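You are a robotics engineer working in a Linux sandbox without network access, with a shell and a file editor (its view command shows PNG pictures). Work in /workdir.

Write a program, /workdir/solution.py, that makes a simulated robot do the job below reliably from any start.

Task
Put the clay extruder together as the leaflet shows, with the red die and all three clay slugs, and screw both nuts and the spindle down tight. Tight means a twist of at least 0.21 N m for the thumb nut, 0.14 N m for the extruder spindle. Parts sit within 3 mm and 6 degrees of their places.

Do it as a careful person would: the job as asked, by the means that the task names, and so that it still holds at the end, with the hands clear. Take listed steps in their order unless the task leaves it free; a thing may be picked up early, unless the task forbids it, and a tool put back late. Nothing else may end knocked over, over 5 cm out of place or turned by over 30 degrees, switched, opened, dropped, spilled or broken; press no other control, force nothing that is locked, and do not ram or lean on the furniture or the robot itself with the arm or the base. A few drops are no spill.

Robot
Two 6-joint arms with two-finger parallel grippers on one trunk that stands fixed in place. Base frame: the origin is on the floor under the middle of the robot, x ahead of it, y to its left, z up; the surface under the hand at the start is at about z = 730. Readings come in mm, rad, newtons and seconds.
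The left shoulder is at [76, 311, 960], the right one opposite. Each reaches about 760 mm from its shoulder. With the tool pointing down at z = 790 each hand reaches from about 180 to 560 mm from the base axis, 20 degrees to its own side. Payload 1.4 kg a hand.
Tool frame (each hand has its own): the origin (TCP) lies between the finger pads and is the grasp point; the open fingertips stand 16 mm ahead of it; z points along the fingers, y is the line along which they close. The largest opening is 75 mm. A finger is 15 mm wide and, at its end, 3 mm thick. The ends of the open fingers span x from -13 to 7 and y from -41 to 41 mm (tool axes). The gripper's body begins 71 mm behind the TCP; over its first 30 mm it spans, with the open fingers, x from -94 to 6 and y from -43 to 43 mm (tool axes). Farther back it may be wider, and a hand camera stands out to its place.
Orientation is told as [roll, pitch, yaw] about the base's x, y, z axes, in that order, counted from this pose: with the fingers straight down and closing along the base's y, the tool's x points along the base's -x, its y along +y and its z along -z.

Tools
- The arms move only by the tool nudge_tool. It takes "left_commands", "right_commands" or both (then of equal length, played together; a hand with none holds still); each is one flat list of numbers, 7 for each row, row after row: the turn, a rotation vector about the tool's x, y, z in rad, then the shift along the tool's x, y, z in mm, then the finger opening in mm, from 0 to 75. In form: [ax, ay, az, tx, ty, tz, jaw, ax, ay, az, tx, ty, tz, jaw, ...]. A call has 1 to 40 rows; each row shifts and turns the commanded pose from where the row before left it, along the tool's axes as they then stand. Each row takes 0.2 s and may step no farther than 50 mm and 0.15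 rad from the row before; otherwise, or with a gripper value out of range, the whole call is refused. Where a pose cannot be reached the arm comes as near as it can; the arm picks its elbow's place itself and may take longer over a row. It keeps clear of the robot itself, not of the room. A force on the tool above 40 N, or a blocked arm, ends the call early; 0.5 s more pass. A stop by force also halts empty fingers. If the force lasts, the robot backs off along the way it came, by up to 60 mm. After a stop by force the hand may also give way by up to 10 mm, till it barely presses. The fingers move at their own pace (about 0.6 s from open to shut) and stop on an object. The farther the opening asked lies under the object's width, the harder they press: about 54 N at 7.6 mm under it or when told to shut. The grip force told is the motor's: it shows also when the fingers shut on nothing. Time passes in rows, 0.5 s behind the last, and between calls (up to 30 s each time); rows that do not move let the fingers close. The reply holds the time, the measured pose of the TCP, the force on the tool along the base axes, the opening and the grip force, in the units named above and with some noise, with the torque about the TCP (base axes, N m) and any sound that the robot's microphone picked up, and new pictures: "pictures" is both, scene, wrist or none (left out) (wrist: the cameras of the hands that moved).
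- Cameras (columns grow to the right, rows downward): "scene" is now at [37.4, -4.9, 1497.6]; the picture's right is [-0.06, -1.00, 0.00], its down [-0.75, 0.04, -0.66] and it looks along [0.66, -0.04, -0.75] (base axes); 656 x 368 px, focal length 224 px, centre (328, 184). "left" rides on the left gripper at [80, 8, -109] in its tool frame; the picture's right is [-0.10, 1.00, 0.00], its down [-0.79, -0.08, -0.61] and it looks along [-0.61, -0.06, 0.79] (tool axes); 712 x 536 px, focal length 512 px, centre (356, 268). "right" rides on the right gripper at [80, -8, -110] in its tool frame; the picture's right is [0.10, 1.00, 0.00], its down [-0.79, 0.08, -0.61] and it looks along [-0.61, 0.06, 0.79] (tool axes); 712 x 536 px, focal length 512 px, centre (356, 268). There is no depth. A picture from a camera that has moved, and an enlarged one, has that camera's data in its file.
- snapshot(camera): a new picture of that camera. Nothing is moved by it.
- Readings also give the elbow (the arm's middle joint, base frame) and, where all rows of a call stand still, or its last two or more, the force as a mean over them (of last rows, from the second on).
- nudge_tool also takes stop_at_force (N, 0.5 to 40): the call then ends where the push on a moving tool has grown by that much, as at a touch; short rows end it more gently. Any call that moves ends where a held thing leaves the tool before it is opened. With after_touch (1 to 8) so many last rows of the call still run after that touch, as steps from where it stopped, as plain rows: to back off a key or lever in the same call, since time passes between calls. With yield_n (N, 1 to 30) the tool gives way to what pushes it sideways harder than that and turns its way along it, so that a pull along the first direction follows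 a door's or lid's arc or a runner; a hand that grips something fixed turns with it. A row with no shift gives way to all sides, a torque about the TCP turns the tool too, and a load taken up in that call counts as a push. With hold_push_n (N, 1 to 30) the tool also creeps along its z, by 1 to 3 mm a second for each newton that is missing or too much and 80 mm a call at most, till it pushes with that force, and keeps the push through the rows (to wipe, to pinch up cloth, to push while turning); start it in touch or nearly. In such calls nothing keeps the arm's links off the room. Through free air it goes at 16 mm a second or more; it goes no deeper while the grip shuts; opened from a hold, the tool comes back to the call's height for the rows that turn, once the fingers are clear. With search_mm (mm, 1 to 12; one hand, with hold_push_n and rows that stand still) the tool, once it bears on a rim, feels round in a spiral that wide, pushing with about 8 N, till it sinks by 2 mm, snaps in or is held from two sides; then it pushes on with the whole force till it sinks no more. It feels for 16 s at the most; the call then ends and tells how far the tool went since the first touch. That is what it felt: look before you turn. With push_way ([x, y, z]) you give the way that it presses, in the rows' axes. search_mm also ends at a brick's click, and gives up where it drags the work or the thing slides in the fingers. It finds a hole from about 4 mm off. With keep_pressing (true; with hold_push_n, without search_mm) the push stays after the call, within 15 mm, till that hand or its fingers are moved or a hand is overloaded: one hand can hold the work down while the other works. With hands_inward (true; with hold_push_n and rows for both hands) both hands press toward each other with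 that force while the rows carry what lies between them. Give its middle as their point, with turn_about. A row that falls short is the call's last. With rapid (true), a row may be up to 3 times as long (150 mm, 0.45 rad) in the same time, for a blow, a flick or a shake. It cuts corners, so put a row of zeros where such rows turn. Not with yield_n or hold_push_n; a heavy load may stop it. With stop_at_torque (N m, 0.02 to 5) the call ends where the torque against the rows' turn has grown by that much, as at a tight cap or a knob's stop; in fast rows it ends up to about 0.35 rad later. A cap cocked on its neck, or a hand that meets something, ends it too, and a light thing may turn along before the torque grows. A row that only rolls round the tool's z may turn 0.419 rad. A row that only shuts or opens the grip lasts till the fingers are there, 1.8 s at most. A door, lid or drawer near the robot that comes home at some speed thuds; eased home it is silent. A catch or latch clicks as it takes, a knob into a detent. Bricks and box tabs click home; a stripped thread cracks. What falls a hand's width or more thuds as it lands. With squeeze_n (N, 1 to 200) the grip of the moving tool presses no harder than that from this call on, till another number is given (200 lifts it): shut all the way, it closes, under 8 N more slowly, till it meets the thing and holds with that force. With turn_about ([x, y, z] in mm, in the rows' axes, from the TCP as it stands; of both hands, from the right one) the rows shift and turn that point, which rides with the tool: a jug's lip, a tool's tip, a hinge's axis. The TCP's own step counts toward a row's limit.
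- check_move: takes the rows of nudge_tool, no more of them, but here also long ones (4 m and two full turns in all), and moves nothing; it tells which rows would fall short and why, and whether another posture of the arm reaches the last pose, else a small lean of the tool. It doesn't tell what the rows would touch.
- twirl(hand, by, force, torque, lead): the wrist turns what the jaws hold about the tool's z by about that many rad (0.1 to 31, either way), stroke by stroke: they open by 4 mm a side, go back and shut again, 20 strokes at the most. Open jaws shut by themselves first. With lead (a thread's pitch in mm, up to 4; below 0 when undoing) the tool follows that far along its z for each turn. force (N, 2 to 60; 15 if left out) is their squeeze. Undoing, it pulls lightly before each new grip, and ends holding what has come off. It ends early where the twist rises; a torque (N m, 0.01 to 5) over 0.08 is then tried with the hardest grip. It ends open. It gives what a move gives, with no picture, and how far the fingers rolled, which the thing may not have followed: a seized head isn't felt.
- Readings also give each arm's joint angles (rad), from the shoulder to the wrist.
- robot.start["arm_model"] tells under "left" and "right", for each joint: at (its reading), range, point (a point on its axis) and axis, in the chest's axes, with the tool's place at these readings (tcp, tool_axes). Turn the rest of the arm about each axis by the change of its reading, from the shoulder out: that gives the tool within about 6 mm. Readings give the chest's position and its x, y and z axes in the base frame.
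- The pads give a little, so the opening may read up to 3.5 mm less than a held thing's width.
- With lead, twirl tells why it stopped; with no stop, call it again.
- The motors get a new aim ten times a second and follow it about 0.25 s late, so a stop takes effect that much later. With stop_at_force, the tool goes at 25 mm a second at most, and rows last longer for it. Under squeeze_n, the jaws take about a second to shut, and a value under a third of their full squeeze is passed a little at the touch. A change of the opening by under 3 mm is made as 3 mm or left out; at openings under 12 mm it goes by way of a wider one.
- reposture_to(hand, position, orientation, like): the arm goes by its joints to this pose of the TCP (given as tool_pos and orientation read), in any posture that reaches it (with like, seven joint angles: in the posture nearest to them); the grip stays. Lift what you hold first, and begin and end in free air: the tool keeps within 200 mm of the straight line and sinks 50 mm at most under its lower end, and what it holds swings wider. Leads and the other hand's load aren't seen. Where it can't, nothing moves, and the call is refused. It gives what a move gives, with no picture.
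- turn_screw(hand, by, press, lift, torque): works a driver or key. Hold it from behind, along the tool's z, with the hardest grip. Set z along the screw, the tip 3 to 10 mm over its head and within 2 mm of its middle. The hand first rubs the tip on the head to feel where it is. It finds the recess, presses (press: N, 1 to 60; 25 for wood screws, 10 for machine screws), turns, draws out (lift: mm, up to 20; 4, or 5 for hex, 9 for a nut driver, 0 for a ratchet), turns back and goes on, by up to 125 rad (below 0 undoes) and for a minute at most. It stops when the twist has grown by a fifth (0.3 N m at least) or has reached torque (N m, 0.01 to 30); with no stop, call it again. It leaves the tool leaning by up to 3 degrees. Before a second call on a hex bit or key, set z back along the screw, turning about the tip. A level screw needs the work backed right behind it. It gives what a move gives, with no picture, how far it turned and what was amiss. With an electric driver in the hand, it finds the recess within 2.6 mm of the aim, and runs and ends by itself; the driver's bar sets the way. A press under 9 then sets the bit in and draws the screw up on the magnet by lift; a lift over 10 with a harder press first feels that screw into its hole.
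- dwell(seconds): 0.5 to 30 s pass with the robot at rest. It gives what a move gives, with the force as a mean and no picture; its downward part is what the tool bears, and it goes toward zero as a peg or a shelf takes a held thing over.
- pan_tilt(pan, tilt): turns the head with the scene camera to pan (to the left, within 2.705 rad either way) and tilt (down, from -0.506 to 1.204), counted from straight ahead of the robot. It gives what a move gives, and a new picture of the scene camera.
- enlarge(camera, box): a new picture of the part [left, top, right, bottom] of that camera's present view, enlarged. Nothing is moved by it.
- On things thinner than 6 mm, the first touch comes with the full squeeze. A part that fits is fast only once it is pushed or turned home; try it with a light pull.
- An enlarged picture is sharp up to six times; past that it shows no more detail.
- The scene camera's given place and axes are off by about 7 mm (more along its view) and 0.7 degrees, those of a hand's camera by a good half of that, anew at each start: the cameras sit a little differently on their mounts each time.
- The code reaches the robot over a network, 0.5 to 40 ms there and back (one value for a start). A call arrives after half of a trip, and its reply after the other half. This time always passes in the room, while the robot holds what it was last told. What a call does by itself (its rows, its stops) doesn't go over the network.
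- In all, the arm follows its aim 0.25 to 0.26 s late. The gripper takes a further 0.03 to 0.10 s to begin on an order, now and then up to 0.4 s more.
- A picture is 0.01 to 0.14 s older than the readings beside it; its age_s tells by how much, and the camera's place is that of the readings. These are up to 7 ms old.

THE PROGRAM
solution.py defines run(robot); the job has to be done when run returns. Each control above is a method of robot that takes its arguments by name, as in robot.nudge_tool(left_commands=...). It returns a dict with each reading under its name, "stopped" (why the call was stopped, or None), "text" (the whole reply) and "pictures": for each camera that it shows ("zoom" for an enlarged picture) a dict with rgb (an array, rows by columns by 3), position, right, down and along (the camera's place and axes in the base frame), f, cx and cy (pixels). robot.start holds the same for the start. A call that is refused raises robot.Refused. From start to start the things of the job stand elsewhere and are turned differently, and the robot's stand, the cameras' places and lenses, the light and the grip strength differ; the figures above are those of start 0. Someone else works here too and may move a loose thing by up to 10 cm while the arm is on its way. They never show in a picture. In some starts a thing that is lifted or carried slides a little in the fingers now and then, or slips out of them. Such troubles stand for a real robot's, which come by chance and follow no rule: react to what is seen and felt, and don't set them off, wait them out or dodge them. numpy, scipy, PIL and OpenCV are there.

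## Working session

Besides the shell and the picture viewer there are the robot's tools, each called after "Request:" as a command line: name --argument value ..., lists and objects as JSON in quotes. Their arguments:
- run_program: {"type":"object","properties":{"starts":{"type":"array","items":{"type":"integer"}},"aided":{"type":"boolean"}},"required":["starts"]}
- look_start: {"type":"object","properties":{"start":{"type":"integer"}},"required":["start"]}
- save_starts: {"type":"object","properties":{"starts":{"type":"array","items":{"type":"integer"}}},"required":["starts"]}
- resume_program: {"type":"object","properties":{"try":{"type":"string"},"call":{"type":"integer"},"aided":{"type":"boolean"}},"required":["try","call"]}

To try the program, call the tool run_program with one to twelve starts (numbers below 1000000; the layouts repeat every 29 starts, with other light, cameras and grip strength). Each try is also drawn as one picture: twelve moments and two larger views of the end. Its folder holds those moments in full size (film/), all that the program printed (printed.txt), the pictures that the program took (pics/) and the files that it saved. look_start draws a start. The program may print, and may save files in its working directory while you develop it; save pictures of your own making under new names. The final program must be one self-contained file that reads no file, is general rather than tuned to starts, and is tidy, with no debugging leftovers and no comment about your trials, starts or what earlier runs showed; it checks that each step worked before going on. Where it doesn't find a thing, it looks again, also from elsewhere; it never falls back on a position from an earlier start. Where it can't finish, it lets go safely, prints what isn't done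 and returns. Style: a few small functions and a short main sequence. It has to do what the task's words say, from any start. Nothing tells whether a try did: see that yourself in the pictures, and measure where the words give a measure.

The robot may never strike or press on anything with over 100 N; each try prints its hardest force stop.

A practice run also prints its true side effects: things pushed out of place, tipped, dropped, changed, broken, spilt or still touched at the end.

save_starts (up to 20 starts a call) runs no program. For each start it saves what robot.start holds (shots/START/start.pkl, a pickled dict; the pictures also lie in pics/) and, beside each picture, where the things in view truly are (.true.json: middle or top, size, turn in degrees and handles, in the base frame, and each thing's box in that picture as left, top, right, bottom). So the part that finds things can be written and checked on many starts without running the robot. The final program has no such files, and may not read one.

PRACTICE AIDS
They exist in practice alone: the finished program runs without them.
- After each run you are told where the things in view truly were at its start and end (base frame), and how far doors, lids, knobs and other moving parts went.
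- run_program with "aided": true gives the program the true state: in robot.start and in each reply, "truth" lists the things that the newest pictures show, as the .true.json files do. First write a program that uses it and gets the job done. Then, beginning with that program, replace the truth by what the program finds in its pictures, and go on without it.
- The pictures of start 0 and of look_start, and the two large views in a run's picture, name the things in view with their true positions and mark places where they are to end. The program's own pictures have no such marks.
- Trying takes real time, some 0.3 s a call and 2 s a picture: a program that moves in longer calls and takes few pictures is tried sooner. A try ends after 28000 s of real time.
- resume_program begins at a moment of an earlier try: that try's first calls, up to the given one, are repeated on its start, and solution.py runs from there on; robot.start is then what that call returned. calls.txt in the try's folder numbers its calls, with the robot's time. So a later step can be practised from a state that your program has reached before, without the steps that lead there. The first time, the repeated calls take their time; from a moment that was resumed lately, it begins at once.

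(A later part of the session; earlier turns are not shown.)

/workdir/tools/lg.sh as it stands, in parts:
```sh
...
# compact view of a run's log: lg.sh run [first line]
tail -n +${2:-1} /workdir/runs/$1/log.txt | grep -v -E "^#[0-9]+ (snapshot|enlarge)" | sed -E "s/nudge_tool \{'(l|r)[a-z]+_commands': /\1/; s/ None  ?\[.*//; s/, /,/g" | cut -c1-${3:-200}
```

Request:
run_program --starts '[58,66,67,68,69,70,71,72,73,74,76,77]' --aided true

```text
start 58: the program ran to its end; ended at 1465 s after 932 calls; force stops 0; side effects: none; picture: runs/039_start58/film.png
truly, at the start (base frame, mm): extruder stand middle [470.0, 65.0, 834.0], turned -90.0 degrees; extruder die middle [495.0, 441.0, 737.0], turned -55.0 degrees; extruder barrel middle [414.0, 272.0, 784.0], turned -76.0 degrees; clay slug middle [437.0, 181.0, 753.0], turned 84.0 degrees; clay slug middle [559.0, 174.0, 753.0], turned -71.0 degrees; clay slug middle [487.0, 249.0, 753.0], turned -36.0 degrees; extruder piston middle [346.0, -147.0, 748.0], turned -51.0 degrees; extruder yoke middle [561.0, -13.0, 752.0], turned 90.0 degrees; thumb nut middle [439.0, -51.0, 751.0], turned -133.0 degrees; thumb nut middle [473.0, -139.0, 751.0], turned -46.0 degrees; extruder spindle middle [402.0, -273.0, 750.0], turned 97.0 degrees; extruder die middle [394.0, 358.0, 749.0], turned -90.0 degrees; extruder board middle [470.0, 65.0, 753.0], turned -90.0 degrees; extruder die middle [546.0, 358.0, 749.0], turned -90.0 degrees
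truly, at the end (base frame, mm): extruder stand middle [472.0, 65.0, 834.0], turned -90.0 degrees; extruder barrel middle [472.0, 64.0, 841.0], turned -26.0 degrees; clay slug middle [473.0, 65.0, 842.0], turned 73.0 degrees; clay slug middle [473.0, 65.0, 864.0], turned -79.0 degrees; extruder piston middle [472.0, 64.0, 886.0], turned 24.0 degrees; extruder yoke middle [472.0, 66.0, 912.0], turned 90.0 degrees; thumb nut middle [472.0, 9.0, 925.0], turned -155.0 degrees; thumb nut middle [472.0, 121.0, 925.0], turned -50.0 degrees; extruder spindle middle [472.0, 66.0, 949.0], turned -157.0 degrees; extruder die middle [395.0, 358.0, 749.0], turned -90.0 degrees; extruder die middle [547.0, 358.0, 749.0], turned -90.0 degrees
308 the piston isn't where it was
The extruder is put together and screwed tight.
barrel[1, 0, 99]/0 slug[0, 1, 100]/0 slug[0, 1, 122]/0 slug[2, 0, 78]/0 piston[1, 0, 144]/0 yoke[-1, 0, 170]/0 nut[56, 0, 183]/0 nut[-56, 0, 183]/0 spindle[-1, 0, 207]/0

start 66: the program ran to its end; ended at 1422 s after 901 calls; force stops 0; side effects: none; picture: runs/039_start66/film.png
truly, at the start (base frame, mm): extruder stand middle [420.0, 69.0, 834.0], turned -91.0 degrees; extruder die middle [429.0, 405.0, 746.0], turned -132.0 degrees; extruder barrel middle [337.0, 282.0, 784.0], turned 166.0 degrees; clay slug middle [564.0, 270.0, 741.0], turned 145.0 degrees; clay slug middle [460.0, 217.0, 753.0], turned -110.0 degrees; clay slug middle [488.0, 291.0, 753.0], turned 90.0 degrees; extruder piston middle [297.0, 38.0, 749.0], turned 148.0 degrees; extruder yoke middle [519.0, -148.0, 752.0], turned 157.0 degrees; thumb nut middle [524.0, 99.0, 751.0], turned -74.0 degrees; thumb nut middle [522.0, -6.0, 751.0], turned 82.0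 degrees; extruder spindle middle [356.0, -288.0, 750.0], turned -126.0 degrees; extruder die middle [351.0, 363.0, 749.0], turned -91.0 degrees; extruder board middle [420.0, 69.0, 753.0], turned -91.0 degrees; extruder die middle [503.0, 360.0, 749.0], turned -91.0 degrees
truly, at the end (base frame, mm): extruder stand middle [420.0, 69.0, 834.0], turned -91.0 degrees; extruder barrel middle [421.0, 69.0, 841.0], turned 95.0 degrees; clay slug middle [421.0, 68.0, 864.0], turned 133.0 degrees; clay slug middle [421.0, 69.0, 842.0], turned -127.0 degrees; extruder piston middle [422.0, 69.0, 886.0], turned 70.0 degrees; extruder yoke middle [421.0, 70.0, 912.0], turned -92.0 degrees; thumb nut middle [419.0, 13.0, 925.0], turned -83.0 degrees; thumb nut middle [421.0, 125.0, 925.0], turned 63.0 degrees; extruder spindle middle [421.0, 70.0, 949.0], turned -9.0 degrees; extruder die middle [351.0, 364.0, 749.0], turned -91.0 degrees; extruder die middle [503.0, 360.0, 749.0], turned -91.0 degrees; blue t-shirt middle [628.0, -525.0, 762.0], its own corners (two of the hem, then the upper outer ends) [[549.0, -530.0, 731.0], [621.0, -522.0, 731.0], [677.0, -624.0, 731.0], [573.0, -449.0, 731.0]], the middle of its top edge [712.0, -548.0, 735.0], 20% lying open
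256 the slug isn't where it was
The extruder is put together and screwed tight.
barrel[0, 1, 99]/0 slug[1, 1, 122]/0 slug[0, 1, 100]/0 slug[1, 0, 78]/0 piston[0, 2, 144]/0 yoke[-1, 1, 170]/0 nut[56, 0, 183]/0 nut[-56, 0, 183]/0 spindle[-1, 1, 207]/0

start 67: the program ran to its end; ended at 1659 s after 1063 calls; force stops 0; side effects: none; picture: runs/039_start67/film.png
truly, at the start (base frame, mm): extruder stand middle [517.0, 12.0, 834.0], turned -94.0 degrees; extruder die middle [484.0, 378.0, 737.0], turned 27.0 degrees; extruder barrel middle [495.0, 224.0, 784.0], turned -94.0 degrees; clay slug middle [486.0, 148.0, 753.0], turned -25.0 degrees; clay slug middle [568.0, 182.0, 753.0], turned -160.0 degrees; clay slug middle [637.0, 181.0, 753.0], turned 42.0 degrees; extruder piston middle [635.0, -40.0, 749.0], turned -63.0 degrees; extruder yoke middle [631.0, -190.0, 745.0], turned 87.0 degrees; thumb nut middle [438.0, 95.0, 751.0], turned -93.0 degrees; thumb nut middle [412.0, -101.0, 751.0], turned -16.0 degrees; extruder spindle middle [509.0, -275.0, 757.0], turned -55.0 degrees; extruder board middle [517.0, 12.0, 753.0], turned -94.0 degrees; extruder die middle [459.0, 309.0, 749.0], turned -94.0 degrees
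truly, at the end (base frame, mm): extruder stand middle [516.0, 12.0, 834.0], turned -95.0 degrees; extruder die middle [516.0, 11.0, 802.0], turned 44.0 degrees; extruder barrel middle [517.0, 11.0, 841.0], turned -68.0 degrees; clay slug middle [517.0, 12.0, 820.0], turned -34.0 degrees; clay slug middle [517.0, 12.0, 842.0], turned 179.0 degrees; clay slug middle [517.0, 12.0, 864.0], turned 19.0 degrees; extruder piston middle [517.0, 11.0, 886.0], turned -61.0 degrees; extruder yoke middle [516.0, 11.0, 912.0], turned 85.0 degrees; thumb nut middle [521.0, 68.0, 925.0], turned -106.0 degrees; thumb nut middle [511.0, -44.0, 925.0], turned 107.0 degrees; extruder spindle middle [516.0, 11.0, 949.0], turned -91.0 degrees; extruder die middle [459.0, 309.0, 749.0], turned -94.0 degrees; extruder die middle [611.0, 300.0, 749.0], turned -94.0 degrees
416 the yoke slipped out of the fingers
844 the spindle isn't where it was
The extruder is put together and screwed tight.
die[1, 0, 60]/0 barrel[1, 1, 99]/0 slug[0, 1, 78]/0 slug[0, 1, 100]/0 slug[0, 1, 122]/0 piston[1, 1, 144]/0 yoke[1, 0, 170]/0 nut[-56, 0, 183]/0 nut[56, 0, 183]/0 spindle[1, 0, 207]/0

start 68: the program ran to its end; ended at 1705 s after 1050 calls; force stops 0; side effects: none; picture: runs/039_start68/film.png
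truly, at the start (base frame, mm): extruder stand middle [470.0, 15.0, 834.0], turned -90.0 degrees; extruder die middle [430.0, 374.0, 737.0], turned 86.0 degrees; extruder barrel middle [450.0, 224.0, 784.0], turned -84.0 degrees; clay slug middle [568.0, 138.0, 753.0], turned -56.0 degrees; clay slug middle [456.0, 144.0, 753.0], turned -107.0 degrees; clay slug middle [540.0, 208.0, 753.0], turned 59.0 degrees; extruder piston middle [374.0, 25.0, 753.0], turned -96.0 degrees; extruder yoke middle [573.0, -191.0, 752.0], turned 138.0 degrees; thumb nut middle [402.0, -114.0, 751.0], turned -70.0 degrees; thumb nut middle [348.0, -142.0, 742.0], turned -151.0 degrees; extruder spindle middle [428.0, -229.0, 757.0], turned 24.0 degrees; extruder die middle [394.0, 308.0, 749.0], turned -90.0 degrees; extruder board middle [470.0, 15.0, 753.0], turned -90.0 degrees; extruder die middle [546.0, 308.0, 749.0], turned -90.0 degrees
truly, at the end (base frame, mm): extruder stand middle [469.0, 14.0, 834.0], turned -91.0 degrees; extruder barrel middle [470.0, 14.0, 841.0], turned -131.0 degrees; clay slug middle [470.0, 14.0, 864.0], turned -148.0 degrees; clay slug middle [470.0, 15.0, 842.0], turned -111.0 degrees; clay slug middle [470.0, 14.0, 820.0], turned 42.0 degrees; extruder piston middle [470.0, 15.0, 886.0], turned -63.0 degrees; extruder yoke middle [470.0, 15.0, 912.0], turned -91.0 degrees; thumb nut middle [468.0, -42.0, 925.0], turned 45.0 degrees; thumb nut middle [470.0, 70.0, 925.0], turned -4.0 degrees; extruder spindle middle [470.0, 15.0, 949.0], turned -89.0 degrees; extruder die middle [395.0, 308.0, 749.0], turned -90.0 degrees; extruder die middle [547.0, 308.0, 749.0], turned -90.0 degrees
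213 the slug slipped out of the fingers
225 the slug isn't where it was
299 the slug slipped out of the fingers
The extruder is put together and screwed tight.
barrel[0, 1, 99]/0 slug[0, 1, 122]/180 slug[-1, 1, 100]/0 slug[0, 1, 78]/0 piston[-1, 1, 144]/0 yoke[-1, 1, 170]/0 nut[56, 0, 183]/0 nut[-56, 0, 183]/0 spindle[-1, 1, 207]/0

start 69: the program ran to its end; ended at 1492 s after 948 calls; force stops 0; side effects: none; picture: runs/039_start69/film.png
truly, at the start (base frame, mm): extruder stand middle [468.0, 87.0, 834.0], turned -173.0 degrees; extruder die middle [465.0, 408.0, 744.0], turned 153.0 degrees; extruder barrel middle [453.0, 285.0, 784.0], turned 22.0 degrees; clay slug middle [401.0, 185.0, 753.0], turned -160.0 degrees; clay slug middle [579.0, 211.0, 753.0], turned -83.0 degrees; clay slug middle [485.0, 194.0, 753.0], turned -170.0 degrees; extruder piston middle [410.0, -109.0, 753.0], turned 12.0 degrees; extruder yoke middle [538.0, -125.0, 752.0], turned -93.0 degrees; thumb nut middle [348.0, 78.0, 742.0], turned 79.0 degrees; thumb nut middle [591.0, -150.0, 744.0], turned 37.0 degrees; extruder spindle middle [401.0, -318.0, 745.0], turned 24.0 degrees; extruder die middle [394.0, 358.0, 749.0], turned -90.0 degrees; extruder board middle [470.0, 65.0, 753.0], turned -90.0 degrees; extruder die middle [546.0, 358.0, 749.0], turned -90.0 degrees
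truly, at the end (base frame, mm): extruder stand middle [470.0, 87.0, 834.0], turned -173.0 degrees; extruder barrel middle [470.0, 86.0, 841.0], turned -1.0 degrees; clay slug middle [469.0, 87.0, 842.0], turned -161.0 degrees; clay slug middle [471.0, 85.0, 864.0], turned -124.0 degrees; clay slug middle [469.0, 87.0, 820.0], turned 177.0 degrees; extruder piston middle [470.0, 86.0, 886.0], turned 31.0 degrees; extruder yoke middle [470.0, 86.0, 912.0], turned -173.0 degrees; thumb nut middle [414.0, 80.0, 925.0], turned 42.0 degrees; extruder spindle middle [470.0, 86.0, 949.0], turned 110.0 degrees; extruder die middle [395.0, 358.0, 749.0], turned -90.0 degrees; extruder die middle [547.0, 358.0, 749.0], turned -90.0 degrees
The extruder is put together and screwed tight.
die[0, 1, 60]/0 barrel[0, 1, 99]/0 slug[1, 0, 100]/0 slug[-1, 2, 122]/0 slug[1, 0, 78]/0 piston[0, 1, 144]/0 yoke[0, 1, 170]/0 nut[-55, 0, 183]/0 nut[56, 0, 183]/0 spindle[0, 1, 207]/0

start 70: the program ran to its end; ended at 1435 s after 931 calls; force stops 0; side effects: none; picture: runs/039_start70/film.png
truly, at the start (base frame, mm): extruder stand middle [520.0, -35.0, 834.0], turned -90.0 degrees; extruder die middle [526.0, 339.0, 737.0], turned -83.0 degrees; extruder barrel middle [434.0, 184.0, 784.0], turned -20.0 degrees; clay slug middle [592.0, 100.0, 753.0], turned 122.0 degrees; clay slug middle [675.0, 155.0, 741.0], turned -51.0 degrees; clay slug middle [570.0, 170.0, 753.0], turned -90.0 degrees; extruder piston middle [419.0, 92.0, 753.0], turned 119.0 degrees; extruder yoke middle [531.0, -174.0, 752.0], turned 8.0 degrees; thumb nut middle [418.0, -13.0, 751.0], turned -1.0 degrees; thumb nut middle [615.0, -99.0, 751.0], turned -59.0 degrees; extruder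 spindle middle [587.0, -385.0, 751.0], turned -45.0 degrees; extruder board middle [520.0, -35.0, 753.0], turned -90.0 degrees; extruder die middle [444.0, 258.0, 749.0], turned -90.0 degrees
truly, at the end (base frame, mm): extruder stand middle [521.0, -35.0, 834.0], turned -90.0 degrees; extruder barrel middle [522.0, -35.0, 841.0], turned -59.0 degrees; clay slug middle [522.0, -34.0, 842.0], turned 117.0 degrees; clay slug middle [521.0, -35.0, 864.0], turned -73.0 degrees; clay slug middle [522.0, -35.0, 820.0], turned -107.0 degrees; extruder piston middle [522.0, -35.0, 886.0], turned 113.0 degrees; extruder yoke middle [521.0, -34.0, 912.0], turned 90.0 degrees; thumb nut middle [520.0, -91.0, 925.0], turned -40.0 degrees; thumb nut middle [521.0, 21.0, 925.0], turned -110.0 degrees; extruder spindle middle [521.0, -34.0, 949.0], turned 171.0 degrees; extruder die middle [444.0, 258.0, 749.0], turned -90.0 degrees; extruder die middle [596.0, 258.0, 749.0], turned -90.0 degrees
The extruder is put together and screwed tight.
barrel[0, 1, 99]/0 slug[-1, 1, 100]/0 slug[0, 0, 122]/0 slug[0, 1, 78]/0 piston[0, 1, 144]/0 yoke[-1, 0, 170]/0 nut[56, -1, 183]/0 nut[-56, 0, 183]/0 spindle[-1, 0, 207]/0

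start 71: the program ran to its end; ended at 1643 s after 1121 calls; force stops 0; side effects: none; picture: runs/039_start71/film.png
truly, at the start (base frame, mm): extruder stand middle [565.0, -21.0, 834.0], turned -12.0 degrees; extruder die middle [564.0, 379.0, 737.0], turned 174.0 degrees; extruder barrel middle [485.0, 226.0, 784.0], turned -90.0 degrees; clay slug middle [467.0, 133.0, 753.0], turned 70.0 degrees; clay slug middle [669.0, 99.0, 741.0], turned 48.0 degrees; clay slug middle [624.0, 177.0, 753.0], turned 134.0 degrees; extruder piston middle [396.0, -130.0, 748.0], turned 22.0 degrees; extruder yoke middle [618.0, -217.0, 752.0], turned 76.0 degrees; thumb nut middle [420.0, 51.0, 751.0], turned -100.0 degrees; thumb nut middle [517.0, -194.0, 751.0], turned -13.0 degrees; extruder spindle middle [472.0, -374.0, 745.0], turned -173.0 degrees; extruder die middle [444.0, 308.0, 749.0], turned -90.0 degrees; extruder board middle [520.0, 15.0, 753.0], turned -90.0 degrees; extruder die middle [596.0, 308.0, 749.0], turned -90.0 degrees
truly, at the end (base frame, mm): extruder stand middle [561.0, -24.0, 834.0], turned -20.0 degrees; extruder barrel middle [562.0, -24.0, 841.0], turned -88.0 degrees; clay slug middle [563.0, -24.0, 864.0], turned 48.0 degrees; clay slug middle [563.0, -24.0, 842.0], turned 129.0 degrees; extruder piston middle [562.0, -24.0, 886.0], turned 83.0 degrees; extruder yoke middle [562.0, -24.0, 912.0], turned -20.0 degrees; thumb nut middle [508.0, -5.0, 925.0], turned -135.0 degrees; thumb nut middle [613.0, -43.0, 925.0], turned -32.0 degrees; extruder spindle middle [562.0, -24.0, 949.0], turned -167.0 degrees; extruder die middle [445.0, 309.0, 749.0], turned -90.0 degrees; extruder die middle [597.0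, 309.0, 749.0], turned -90.0 degrees
1075 the spindle doesn't come tight
The extruder is put together and screwed tight.
die[0, 0, 60]/0 barrel[1, 0, 99]/0 slug[0, -1, 78]/0 slug[2, 1, 122]/0 slug[2, 1, 100]/0 piston[1, 0, 144]/0 yoke[1, 0, 170]/0 nut[-56, 0, 183]/0 nut[55, 0, 183]/0 spindle[1, 0, 207]/0

start 72: the program ran to its end; ended at 1491 s after 915 calls; force stops 0; side effects: none; picture: runs/039_start72/film.png
truly, at the start (base frame, mm): extruder stand middle [420.0, -85.0, 834.0], turned -90.0 degrees; extruder die middle [432.0, 291.0, 737.0], turned -74.0 degrees; extruder barrel middle [385.0, 126.0, 784.0], turned -90.0 degrees; clay slug middle [542.0, 26.0, 748.0], turned 113.0 degrees; clay slug middle [473.0, 53.0, 753.0], turned -116.0 degrees; clay slug middle [335.0, 9.0, 753.0], turned -3.0 degrees; extruder piston middle [521.0, -68.0, 753.0], turned 17.0 degrees; extruder yoke middle [536.0, -307.0, 751.0], turned -35.0 degrees; thumb nut middle [541.0, -150.0, 744.0], turned 74.0 degrees; thumb nut middle [294.0, -83.0, 745.0], turned -90.0 degrees; extruder spindle middle [295.0, -342.0, 751.0], turned 169.0 degrees; extruder board middle [420.0, -85.0, 753.0], turned -90.0 degrees; extruder die middle [344.0, 208.0, 749.0], turned -90.0 degrees; extruder die middle [496.0, 208.0, 749.0], turned -90.0 degrees; leaflet middle [740.0, -178.0, 863.0], turned -91.0 degrees
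truly, at the end (base frame, mm): extruder stand middle [420.0, -85.0, 834.0], turned -90.0 degrees; extruder barrel middle [421.0, -85.0, 841.0], turned -140.0 degrees; clay slug middle [422.0, -85.0, 864.0], turned 63.0 degrees; clay slug middle [421.0, -84.0, 842.0], turned -119.0 degrees; clay slug middle [421.0, -84.0, 820.0], turned -28.0 degrees; extruder piston middle [421.0, -86.0, 886.0], turned -1.0 degrees; extruder yoke middle [420.0, -86.0, 912.0], turned 90.0 degrees; thumb nut middle [420.0, -29.0, 925.0], turned 101.0 degrees; thumb nut middle [420.0, -141.0, 925.0], turned 129.0 degrees; extruder spindle middle [420.0, -86.0, 949.0], turned -116.0 degrees; extruder die middle [344.0, 208.0, 749.0], turned -90.0 degrees; extruder die middle [496.0, 208.0, 749.0], turned -90.0 degrees; extruder board middle [420.0, -85.0, 753.0], turned -90.0 degrees
The extruder is put together and screwed tight.
barrel[0, 1, 99]/0 slug[0, 2, 122]/0 slug[-1, 1, 100]/0 slug[-1, 1, 78]/0 piston[1, 1, 144]/0 yoke[1, 0, 170]/0 nut[-56, 0, 183]/0 nut[56, 0, 183]/0 spindle[1, 0, 207]/0

start 73: the program ran to its end; ended at 1499 s after 938 calls; force stops 0; side effects: none; picture: runs/039_start73/film.png
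truly, at the start (base frame, mm): extruder stand middle [420.0, 115.0, 834.0], turned -90.0 degrees; extruder die middle [420.0, 408.0, 749.0], turned -90.0 degrees; extruder barrel middle [410.0, 486.0, 772.0], turned -81.0 degrees; clay slug middle [359.0, 309.0, 753.0], turned 9.0 degrees; clay slug middle [551.0, 297.0, 741.0], turned -98.0 degrees; clay slug middle [467.0, 273.0, 753.0], turned 174.0 degrees; extruder piston middle [313.0, -41.0, 753.0], turned 126.0 degrees; extruder yoke middle [505.0, -116.0, 752.0], turned 171.0 degrees; thumb nut middle [516.0, 160.0, 751.0], turned -12.0 degrees; thumb nut middle [297.0, 101.0, 742.0], turned -179.0 degrees; extruder spindle middle [340.0, -288.0, 745.0], turned 172.0 degrees; extruder die middle [344.0, 408.0, 749.0], turned -90.0 degrees; extruder board middle [420.0, 115.0, 753.0], turned -90.0 degrees; extruder die middle [496.0, 408.0, 749.0], turned -90.0 degrees
truly, at the end (base frame, mm): extruder stand middle [421.0, 115.0, 834.0], turned -90.0 degrees; extruder barrel middle [422.0, 114.0, 841.0], turned -152.0 degrees; clay slug middle [421.0, 114.0, 864.0], turned -119.0 degrees; clay slug middle [421.0, 114.0, 820.0], turned 145.0 degrees; extruder piston middle [421.0, 114.0, 886.0], turned 163.0 degrees; extruder yoke middle [421.0, 115.0, 912.0], turned -90.0 degrees; thumb nut middle [421.0, 171.0, 925.0], turned -34.0 degrees; thumb nut middle [421.0, 59.0, 925.0], turned -77.0 degrees; extruder spindle middle [421.0, 115.0, 949.0], turned -99.0 degrees; extruder die middle [345.0, 408.0, 749.0], turned -90.0 degrees; extruder die middle [497.0, 408.0, 749.0], turned -90.0 degrees; blue t-shirt middle [628.0, -475.0, 762.0], its own corners (two of the hem, then the upper outer ends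) [[549.0, -480.0, 731.0], [621.0, -472.0, 731.0], [677.0, -574.0, 731.0], [573.0, -399.0, 731.0]], the middle of its top edge [712.0, -498.0, 735.0], 20% lying open; extruder board middle [421.0, 115.0, 753.0], turned -90.0 degrees
The extruder is put together and screwed tight.
die[1, 0, 60]/0 barrel[1, 1, 99]/0 slug[0, 0, 100]/0 slug[1, 0, 122]/0 slug[1, 0, 78]/0 piston[1, 0, 144]/0 yoke[0, 0, 170]/0 nut[-56, 0, 183]/0 nut[56, 0, 183]/0 spindle[0, 0, 207]/0

start 74: the program ran to its end; ended at 1468 s after 920 calls; force stops 0; side effects: none; picture: runs/039_start74/film.png
truly, at the start (base frame, mm): extruder stand middle [470.0, -85.0, 834.0], turned -90.0 degrees; extruder die middle [426.0, 274.0, 737.0], turned 18.0 degrees; extruder barrel middle [507.0, 299.0, 772.0], turned 69.0 degrees; clay slug middle [427.0, 85.0, 753.0], turned 8.0 degrees; clay slug middle [485.0, 45.0, 753.0], turned -90.0 degrees; clay slug middle [617.0, 87.0, 741.0], turned -125.0 degrees; extruder piston middle [350.0, -132.0, 749.0], turned 101.0 degrees; extruder yoke middle [595.0, -235.0, 750.0], turned -152.0 degrees; thumb nut middle [392.0, -279.0, 751.0], turned 106.0 degrees; thumb nut middle [465.0, -230.0, 751.0], turned 113.0 degrees; extruder spindle middle [473.0, -374.0, 757.0], turned 108.0 degrees; extruder die middle [394.0, 208.0, 749.0], turned -90.0 degrees; extruder die middle [546.0, 208.0, 749.0], turned -90.0 degrees
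truly, at the end (base frame, mm): extruder stand middle [471.0, -85.0, 834.0], turned -90.0 degrees; extruder barrel middle [472.0, -85.0, 841.0], turned 42.0 degrees; clay slug middle [473.0, -85.0, 820.0], turned 3.0 degrees; clay slug middle [471.0, -85.0, 842.0], turned -92.0 degrees; extruder piston middle [472.0, -85.0, 886.0], turned -161.0 degrees; extruder yoke middle [472.0, -85.0, 912.0], turned -90.0 degrees; thumb nut middle [471.0, -141.0, 925.0], turned 99.0 degrees; thumb nut middle [471.0, -29.0, 925.0], turned 105.0 degrees; extruder spindle middle [472.0, -85.0, 949.0], turned -147.0 degrees; extruder die middle [394.0, 208.0, 749.0], turned -90.0 degrees; extruder die middle [546.0, 208.0, 749.0], turned -90.0 degrees
107 the barrel isn't where it was
The extruder is put together and screwed tight.
die[0, 0, 60]/0 barrel[0, 1, 99]/0 slug[0, 2, 78]/0 slug[0, 0, 100]/0 slug[1, 1, 122]/0 piston[0, 1, 144]/0 yoke[0, 1, 170]/0 nut[56, 0, 183]/0 nut[-56, 0, 183]/0 spindle[0, 1, 207]/0

start 76: the program ran to its end; ended at 1512 s after 957 calls; force stops 0; side effects: none; picture: runs/039_start76/film.png
truly, at the start (base frame, mm): extruder stand middle [465.0, -10.0, 834.0], turned 90.0 degrees; extruder die middle [379.0, 227.0, 749.0], turned 159.0 degrees; extruder barrel middle [434.0, 387.0, 772.0], turned 16.0 degrees; clay slug middle [604.0, 131.0, 741.0], turned 82.0 degrees; clay slug middle [516.0, 130.0, 753.0], turned -85.0 degrees; clay slug middle [590.0, 209.0, 749.0], turned -61.0 degrees; extruder piston middle [571.0, 60.0, 753.0], turned 77.0 degrees; extruder yoke middle [416.0, -172.0, 752.0], turned -59.0 degrees; thumb nut middle [352.0, -35.0, 742.0], turned 98.0 degrees; thumb nut middle [552.0, -36.0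, 751.0], turned 44.0 degrees; extruder spindle middle [374.0, -322.0, 749.0], turned 125.0 degrees; extruder board middle [473.0, 6.0, 753.0], turned -89.0 degrees; extruder die middle [394.0, 299.0, 749.0], turned -89.0 degrees
truly, at the end (base frame, mm): extruder stand middle [465.0, -10.0, 834.0], turned 90.0 degrees; extruder barrel middle [466.0, -10.0, 841.0], turned 37.0 degrees; clay slug middle [467.0, -10.0, 842.0], turned 74.0 degrees; clay slug middle [466.0, -11.0, 820.0], turned -95.0 degrees; clay slug middle [467.0, -11.0, 864.0], turned -78.0 degrees; extruder piston middle [466.0, -10.0, 886.0], turned -161.0 degrees; extruder yoke middle [465.0, -11.0, 912.0], turned -89.0 degrees; thumb nut middle [465.0, 46.0, 925.0], turned 162.0 degrees; thumb nut middle [465.0, -66.0, 925.0], turned -116.0 degrees; extruder spindle middle [465.0, -11.0, 949.0], turned -107.0 degrees; extruder die middle [395.0, 299.0, 749.0], turned -89.0 degrees; extruder die middle [547.0, 300.0, 749.0], turned -89.0 degrees
The extruder is put together and screwed tight.
die[0, -1, 60]/0 barrel[0, -1, 99]/0 slug[0, -2, 100]/0 slug[-1, -1, 78]/0 slug[-1, -2, 122]/0 piston[0, -1, 144]/0 yoke[-1, 0, 170]/0 nut[56, 0, 183]/0 nut[-56, 0, 183]/0 spindle[-1, 0, 207]/0

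start 77: the program ran to its end; ended at 1496 s after 915 calls; force stops 0; side effects: none; picture: runs/039_start77/film.png
truly, at the start (base frame, mm): extruder stand middle [420.0, -35.0, 834.0], turned -90.0 degrees; extruder die middle [420.0, 258.0, 749.0], turned -90.0 degrees; extruder barrel middle [445.0, 340.0, 772.0], turned -64.0 degrees; clay slug middle [479.0, 185.0, 753.0], turned 150.0 degrees; clay slug middle [580.0, 113.0, 741.0], turned 5.0 degrees; clay slug middle [539.0, 52.0, 749.0], turned 36.0 degrees; extruder piston middle [301.0, -32.0, 750.0], turned -157.0 degrees; extruder yoke middle [524.0, -281.0, 752.0], turned -31.0 degrees; thumb nut middle [542.0, -146.0, 742.0], turned 95.0 degrees; thumb nut middle [325.0, -261.0, 751.0], turned -150.0 degrees; extruder spindle middle [353.0, -404.0, 750.0], turned 119.0 degrees; extruder die middle [344.0, 258.0, 749.0], turned -90.0 degrees; extruder board middle [420.0, -35.0, 753.0], turned -90.0 degrees; extruder die middle [496.0, 258.0, 749.0], turned -90.0 degrees
truly, at the end (base frame, mm): extruder stand middle [420.0, -35.0, 834.0], turned -90.0 degrees; extruder barrel middle [421.0, -35.0, 841.0], turned -34.0 degrees; clay slug middle [421.0, -35.0, 820.0], turned 140.0 degrees; clay slug middle [421.0, -34.0, 842.0], turned -12.0 degrees; clay slug middle [421.0, -34.0, 864.0], turned 78.0 degrees; extruder piston middle [422.0, -36.0, 886.0], turned 12.0 degrees; extruder yoke middle [421.0, -36.0, 912.0], turned 90.0 degrees; thumb nut middle [420.0, -91.0, 925.0], turned 98.0 degrees; thumb nut middle [420.0, 21.0, 925.0], turned -118.0 degrees; extruder spindle middle [421.0, -36.0, 949.0], turned -128.0 degrees; extruder die middle [344.0, 258.0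, 749.0], turned -90.0 degrees; extruder die middle [496.0, 258.0, 749.0], turned -90.0 degrees
The extruder is put together and screwed tight.
die[0, 1, 60]/0 barrel[0, 1, 99]/0 slug[0, 1, 78]/0 slug[-1, 1, 100]/0 slug[-1, 1, 122]/0 piston[1, 2, 144]/0 yoke[1, 1, 170]/0 nut[56, 0, 183]/0 nut[-56, 0, 183]/0 spindle[1, 1, 207]/0
```

```bash
cd /workdir; n=$(grep -n "^ARC" runs/039_start71/log.txt | sed -n 3p | cut -d: -f1); tail -n +$n runs/039_start71/log.txt | grep -E "ARC|STROKE|knob|stop_at_torque|TROUBLE|  part" | tail -n 62 | sed -E "s/nudge_tool \{'(l|r)[a-z]+_commands': /\1/; s/ None  ?\[.*//; s/, /,/g; s/stopped in row ([0-9]+)[^:]*: /STOP\1 /; s/; the commanded.*//; s/ stand \(\[/ ST [/" | cut -c1-210
```

```text
  STROKE 5 True 119.99999999999996
  knob 0.67 [-1.   -1.13  0.05  0.16  0.26  3.91] 165.7 TRUE [ 2.   1.  -1.2] yaw -158.0 tilt 0 ST [566.0,-20.0,834.0],-12.0,0)
#982 l16,'stop_at_torque': 0.2} t=1414.2 [572.7,-15.4,997.7] F[-2.5,0.3,0.4] M[0.0,-0.02,0.06] o=45.2 g=20.6
  STROKE 6 True 119.99999999999996
  knob 0.63 [-0.9  -0.91  0.43  0.36  0.74  3.75] 165.0 TRUE [ 2.   1.  -0.5] yaw 82.0 tilt 0 ST [566.0,-20.0,834.0],-12.0,0)
#988 l16,'stop_at_torque': 0.2} t=1424.9 [572.6,-15.0,996.7] F[-0.4,-0.7,0.9] M[-0.07,0.16,0.05] o=44.9 g=20.2
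  STROKE 7 True 119.99999999999996
  knob 0.66 [-0.91 -1.12  0.13  0.09  0.37  4.69] 164.6 TRUE [ 2.   1.  -1.1] yaw -36.0 tilt 0 ST [566.0,-20.0,834.0],-12.0,0)
#994 l16,'stop_at_torque': 0.2} t=1435.5 [572.6,-14.2,996.9] F[-1.4,-0.1,0.4] M[-0.1,0.15,0.02] o=45.2 g=20.9
  STROKE 8 True 119.99999999999996
  knob 0.66 [-0.6  -0.86 -0.4   0.44  0.6   6.38] 164.0 TRUE [ 2.   1.  -1.5] yaw -156.0 tilt 0 ST [566.0,-20.0,834.0],-12.0,0)
#1000 l16,'stop_at_torque': 0.2} t=1446.3 [572.4,-15.7,995.7] F[-2.0,-0.9,-0.1] M[-0.11,0.03,0.09] o=45.2 g=20.4
  STROKE 9 True 119.99999999999996
  knob 0.66 [-0.56 -0.98 -0.05  0.19  0.59  6.15] 163.1 TRUE [ 2.   1.  -0.6] yaw 85.0 tilt 0 ST [566.0,-20.0,834.0],-12.0,0)
#1006 l16,'stop_at_torque': 0.2} t=1456.7 [572.7,-14.9,994.0] F[-3.0,0.3,1.1] M[0.0,0.05,0.02] o=44.9 g=20.6
  STROKE 10 True 119.99999999999996
  knob 0.64 [-0.81 -0.95  1.05  0.23  0.62  6.3 ] 162.4 TRUE [ 1.   1.  -0.9] yaw -35.0 tilt 0 ST [566.0,-20.0,834.0],-12.0,0)
#1012 l16,'stop_at_torque': 0.2} t=1467.8 [572.4,-15.0,993.6] F[-2.2,-0.5,-0.7] M[-0.07,-0.06,0.04] o=45.2 g=18.3
  STROKE 11 True 119.99999999999996
  knob 0.62 [-0.4  -1.5  -0.28 -0.46  0.18  9.9 ] 162.3 TRUE [ 1.   1.  -1.8] yaw -154.0 tilt 0 ST [566.0,-20.0,834.0],-12.0,0)
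#1018 l16,'stop_at_torque': 0.2} t=1478.7 [572.4,-15.6,994.2] F[-2.3,-0.1,-0.2] M[-0.1,0.06,0.08] o=45.2 g=20.7
  STROKE 12 True 119.99999999999996
  knob 0.63 [-0.68 -0.94 -0.15  0.2   0.46  8.79] 161.4 TRUE [ 1.   1.  -0.9] yaw 87.0 tilt 0 ST [566.0,-20.0,834.0],-12.0,0)
#1024 l16,'stop_at_torque': 0.2} t=1489.4 [572.4,-15.4,992.3] F[-1.9,-0.3,0.7] M[-0.07,0.07,0.07] o=44.9 g=21.2
  STROKE 13 True 119.99999999999996
  knob 0.71 [-0.18 -1.13 -0.35  0.2   0.51  9.43] 160.7 TRUE [ 1.   1.  -1.2] yaw -33.0 tilt 0 ST [566.0,-20.0,834.0],-12.0,0)
#1030 l16,'stop_at_torque': 0.2} t=1500.2 [572.5,-15.0,992.0] F[-2.7,0.1,0.1] M[-0.05,0.04,0.03] o=45.2 g=20.9
  STROKE 14 True 119.99999999999996
  knob 0.64 [-0.42 -1.5   0.51  0.25  0.92 10.36] 159.9 TRUE [ 1.   1.  -0.4] yaw -151.0 tilt 0 ST [566.0,-20.0,834.0],-12.0,0)
#1036 l16,'stop_at_torque': 0.2} t=1511.2 [572.7,-14.5,991.3] F[-2.2,-0.8,-0.5] M[-0.13,0.03,0.06] o=45.2 g=20.6
  STROKE 15 True 119.99999999999996
  knob 0.69 [-0.48 -0.6  -0.46  0.06  0.5  11.87] 159.4 TRUE [ 1.   1.  -0.9] yaw 89.0 tilt 0 ST [566.0,-20.0,834.0],-12.0,0)
#1042 l16,'stop_at_torque': 0.2} t=1522.2 [572.4,-15.6,990.4] F[-2.6,1.4,0.3] M[-0.06,0.03,0.09] o=45.2 g=20.6
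  STROKE 16 True 119.99999999999996
  knob 0.66 [-0.58 -1.23  0.52  0.25  0.82 11.37] 158.5 TRUE [ 1.  1. -1.] yaw -30.0 tilt 0 ST [566.0,-20.0,834.0],-12.0,0)
#1048 l16,'stop_at_torque': 0.2} t=1533.1 [572.6,-14.6,989.8] F[-3.9,0.5,-0.5] M[-0.09,-0.14,0.18] o=44.9 g=21.0
  STROKE 17 True 119.99999999999996
  knob 0.68 [-0.49 -1.09  0.08  0.22  0.77 12.63] 158.1 TRUE [ 1.   1.  -0.6] yaw -149.0 tilt 0 ST [566.0,-20.0,834.0],-12.0,0)
#1054 l16,'stop_at_torque': 0.2} t=1541.8 [559.3,-21.6,993.5] F[-2.1,3.8,-0.6] M[-0.16,-0.12,-0.26] o=44.9 g=19.9 STOP3 the torque grew by the amount asked
  STROKE 18 False 15.999999999999996
  knob 0.65 [-0.84 -0.87  0.15  0.32  0.84  2.05] 158.1 TRUE [ 1.   1.  -1.6] yaw -159.0 tilt 0 ST [566.0,-20.0,834.0],-12.0,0)
#1060 l31,'stop_at_torque': 0.3} t=1547.7 [558.3,-22.5,994.3] F[-1.8,3.1,-0.2] M[-0.07,-0.18,-0.21] o=44.5 g=54.3 STOP3 the torque grew by the amount asked
  STROKE 19 False 3.999999999999993
  knob 0.55 [ 0.4  -1.97  1.39 -1.14 -0.27  0.17] 158.1 TRUE [ 1.  -0.  -1.6] yaw -163.0 tilt 0 ST [564.0,-21.0,834.0],-15.0,0)
#1066 l31,'stop_at_torque': 0.3} t=1552.9 [558.4,-24.2,993.9] F[-2.1,2.9,0.4] M[-0.06,-0.28,-0.23] o=44.5 g=54.4 STOP3 the torque grew by the amount asked
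  STROKE 20 False 3.999999999999993
  part 0.55 OFF [ 0.41 -0.45  1.62] TRUE [ 1.   1.  -2.3] yaw -166.0 tilt 0 ST [562.0,-23.0,834.0],-17.0,0)
TROUBLE the spindle doesn't come tight
ARC right 70.0 120 (np.int64(8),np.float64(55.0))
  knob 0.65 [-1.59  1.24  0.02  0.41 -0.22 -3.41] 158.3 TRUE [ 1.   1.  -1.8] yaw -166.0 tilt 0 ST [562.0,-23.0,834.0],-17.0,0)
  knob 0.48 [ 0.18  0.13 -0.12  1.26 -0.39 -4.61] 158.4 TRUE [ 1.   1.  -1.9] yaw -166.0 tilt 0 ST [562.0,-23.0,834.0],-17.0,0)
  knob 0.61 [-1.25  1.37  0.   -0.96 -0.85 -0.63] 158.4 TRUE [ 1.   1.  -1.9] yaw -166.0 tilt 0 ST [562.0,-23.0,834.0],-17.0,0)
  knob 0.53 [-0.34 -0.36  0.08  0.02 -0.26  5.06] 158.4 TRUE [ 1.   1.  -1.9] yaw -166.0 tilt 0 ST [562.0,-23.0,834.0],-17.0,0)
#1097 r16,'stop_at_torque': 0.2} t=1604.8 [559.8,-24.0,1003.9] F[-3.3,0.6,0.2] M[0.03,-0.25,-0.21] o=44.9 g=21.9 STOP2 the torque grew by the amount asked
  STROKE 0 False 3.999999999999993
  knob 0.63 [ 0.65  0.   -1.14  0.21 -1.33  1.72] 158.4 TRUE [ 1.   1.  -1.9] yaw -162.0 tilt 0 ST [562.0,-23.0,834.0],-17.0,0)
#1103 r31,'stop_at_torque': 0.3} t=1609.8 [559.4,-24.4,1001.5] F[-2.7,0.5,0.8] M[0.16,-0.14,-0.16] o=44.9 g=54.0 STOP3 the torque grew by the amount asked
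  STROKE 1 False 3.999999999999993
  knob 0.55 [-0.34 -0.19  0.15  0.29 -0.2   3.28] 157.8 TRUE [ 1.   1.  -1.3] yaw -166.0 tilt 0 ST [562.0,-23.0,834.0],-17.0,0)
#1109 r31,'stop_at_torque': 0.3} t=1614.8 [557.7,-24.7,1001.9] F[-4.3,-0.2,-0.2] M[0.17,-0.33,-0.26] o=44.5 g=54.1 STOP3 the torque grew by the amount asked
  STROKE 2 False 0.0
  part 0.76 OFF [2.57 0.   0.48] TRUE [ 1.  -0.  -1.3] yaw -167.0 tilt 0 ST [561.0,-24.0,834.0],-20.0,0)
```

```bash
cd /workdir; ls; wc -l src/*.py; cat src/screw.py
```

```text
dev
old
pics
runs
shots
solution.py
src
start0
tools
  267 src/arm.py
  113 src/calib.py
  286 src/geom.py
  389 src/job.py
   52 src/kin.py
   85 src/main.py
  144 src/plan.py
  117 src/screw.py
  336 src/survey.py
  212 src/vision.py
 2001 total
from job import *


# ---------------------------------------------------------------- screwing a part down

Thread = collections.namedtuple("Thread", "lead length torque")  # mm a turn, mm from first bite to tight, N m to stop at
THREADS = {"nut": Thread(1.25, 7.5, 0.4), "spindle": Thread(2.0, 12.5, 0.3)}
STROKE_GAP = 13  # how much wider than the knob the fingers open between strokes


class Arc:
    """The hand's way round a knob, with the arm's errors along it."""

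    def __init__(self, arm, part, pitch, yaws, entry):
        self.arm, self.part, self.pitch, self.yaws, self.entry = arm, part, pitch, yaws, entry
        self.errors = np.zeros((3, 6))

    def errors_at(self):
        """The error at each heading, from those at the two ends and the middle."""
        return np.column_stack([np.interp(np.linspace(0, 2, len(self.yaws)), range(3), column) for column in self.errors.T])

    def tools(self, index=slice(None), drop=0.0):
        place = shifted(self.part.pose, -drop * Z)
        return (motion(self.errors_at(), place[:3, 3]) @ place @ grip_poses(self.part.kind, self.pitch, self.yaws))[index]

    @property
    def here(self):
        return np.argmin(norm(gap(self.tools(), self.arm.tool)[:, 3:]))

    def sweep(self, end, drop=0.0, stride=2, **options):
        index = np.linspace(self.here, end, abs(end - self.here) // stride + 2).round().astype(int)[1:]
        return self.arm.drive(self.arm.joints(self.tools(index, drop)), touching=True, **options)

    def error_here(self):
        """Looks at the arm's error at this posture, and at how far down the part has come."""
        world, part = self.arm.world, self.part
        view = self.arm.view(np.r_[part.points, near_points(mounted(world), part.pose[:3, 3], 90)])
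        if not anchor(world, view, part, part.middle):
            view.move(inv(motion(self.errors_at()[self.here], part.pose[:3, 3])))
        found = fit([view], [part], spread_of([0.7, 0.7, 1.5], [1, 1, 20 * (part.kind == "spindle")]), world.all_but(part))
        log('  knob', round(found.score, 2), gap(part.pose, found.move @ part.pose) / [1, 1, 1, DEG, DEG, DEG], round(part.pose[2, 3] - world.one('stand').pose[2, 3], 1), true_off(world, part.kind, part.pose))
        if found.score > 0.5:
            part.pose = shifted(part.pose, 0.5 * (apply(found.move, part.middle) - part.middle)[2] * Z)
        return gap(part.pose, self.arm.camera_at(self.arm.q) @ inv(view.pose) @ part.pose)


def free_headings(arm, part, tools, end, room):
    """The longest run of the tool poses round a part that stay within reach and clear till it is down at its end."""
    opening, free = GRIPS[part.kind].width + STROKE_GAP, np.ones(len(tools), bool)
    for drop in np.zeros(3), end[:3, 3] - part.pose[:3, 3]:
        low = shifted(tools, drop)
        q = arm.joints(low)
        free &= joint_room(q) > room
        free[free] = arm.clearance(q[free], opening, ignore=[part, arm.other], enough=10) > 2
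        free[free] = clearance([(PALM, low[free]), (CAMERA, low[free])], arm.world.things, free.sum(), 12) > 10
    return max(np.split(np.flatnonzero(free), np.flatnonzero(np.diff(np.flatnonzero(free)) > 1) + 1), key=len)


def longest_arc(world, part, end):
    """The arm, pitch and range of headings (clockwise) that give the longest stroke. A stretched arm counts for less."""
    best = 0, None
    for (room, worth), arm, pitch in itertools.product(((0.22, 1), (0.1, 0.5)), world.arms, np.arange(20, 81, 10) * DEG):
        yaws = heading(part.middle - shoulder(arm.side)) - heading(part.pose[:3, 0]) + np.arange(128, -129, -4) * DEG
        tools = part.pose @ grip_poses(part.kind, pitch, yaws)
        run = free_headings(arm, part, tools, end, room)
        length = worth * (len(run) - pitch * 3)
        if length > max(best[0], 4):
            merit, back = ways_out(arm, tools[run], GRIPS[part.kind].width + STROKE_GAP, 30, [arm.other])
            if merit.any():
                best = length, Arc(arm, part, pitch, yaws[run], (merit.argmax(), back[merit.argmax()]))
    if not best[1]:
        raise Trouble(f"no hand can turn the {part.kind}")
    return best[1]


def screw_down(world, part, step):
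    """Turns a part that sits on its thread, stroke by stroke, until it is tight."""
    thread = THREADS[part.kind]
    end = world.one("stand").pose @ pose((step.x, 0, step.z - thread.length))
    arc = longest_arc(world, part, end)
    arm, last, opening, (entry, back) = arc.arm, len(arc.yaws) - 1, GRIPS[part.kind].width + STROKE_GAP, arc.entry
    log('ARC', arm.name, arc.pitch / DEG, last * 4, arc.entry)
    arm.other.park()
    arm.set_jaw(opening)
    arm.travel(arm.joints(backed(arc.tools(entry), back)))
    arc.errors[:] = arc.error_here()
    arm.glide(arc.tools(entry), 6)
    for station in (2, 1):
        arc.sweep(station * last // 2)
        arc.errors[station] = arc.error_here()
    stops = 0
    for stroke in range(int(1.5 * thread.length / thread.lead * 90 / last) + 6):
        arc.sweep(0)
        change = arc.error_here() - arc.errors[0]
        arc.errors += change * (0.5 if stroke else np.eye(3, 1))
        log('  errors', arc.errors[:, :3].ravel())
        arm.glide(arc.tools(0))
        arm.set_jaw(0, squeeze_n=200 if stops else 22)
        if arm.opening < GRIPS[part.kind].width - 10:
            world.things.remove(part)
            raise Trouble(f"the {part.kind} isn't on its thread")
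        whole = arc.sweep(last, drop=1.5, stride=1 if stops else 2, stop_at_torque=thread.torque if stops else 0.2)
        turned = arc.yaws[0] - arc.yaws[arc.here]
        arm.set_jaw(opening)
        part.pose = shifted(part.pose, -thread.lead * turned / (2 * np.pi) * Z)
        log('  STROKE', stroke, whole, turned / DEG)
        stops = 0 if whole else stops + 1
        if stops > 2 and turned < 15 * DEG:
            break
    arc.sweep(entry)
    arm.glide(backed(arm.tool, back), 6)
    score, seen = sight_part(arm, part)
    if score > 0.4:
        part.pose = shifted(part.pose, (seen - part.pose)[2, 3] * Z)
    if stops < 3 or offset(part.kind, end, part.pose)[1] > 1.8:
        raise Trouble(f"the {part.kind} doesn't come tight")
    part.pose = twin(part.kind, end, part.pose)
```

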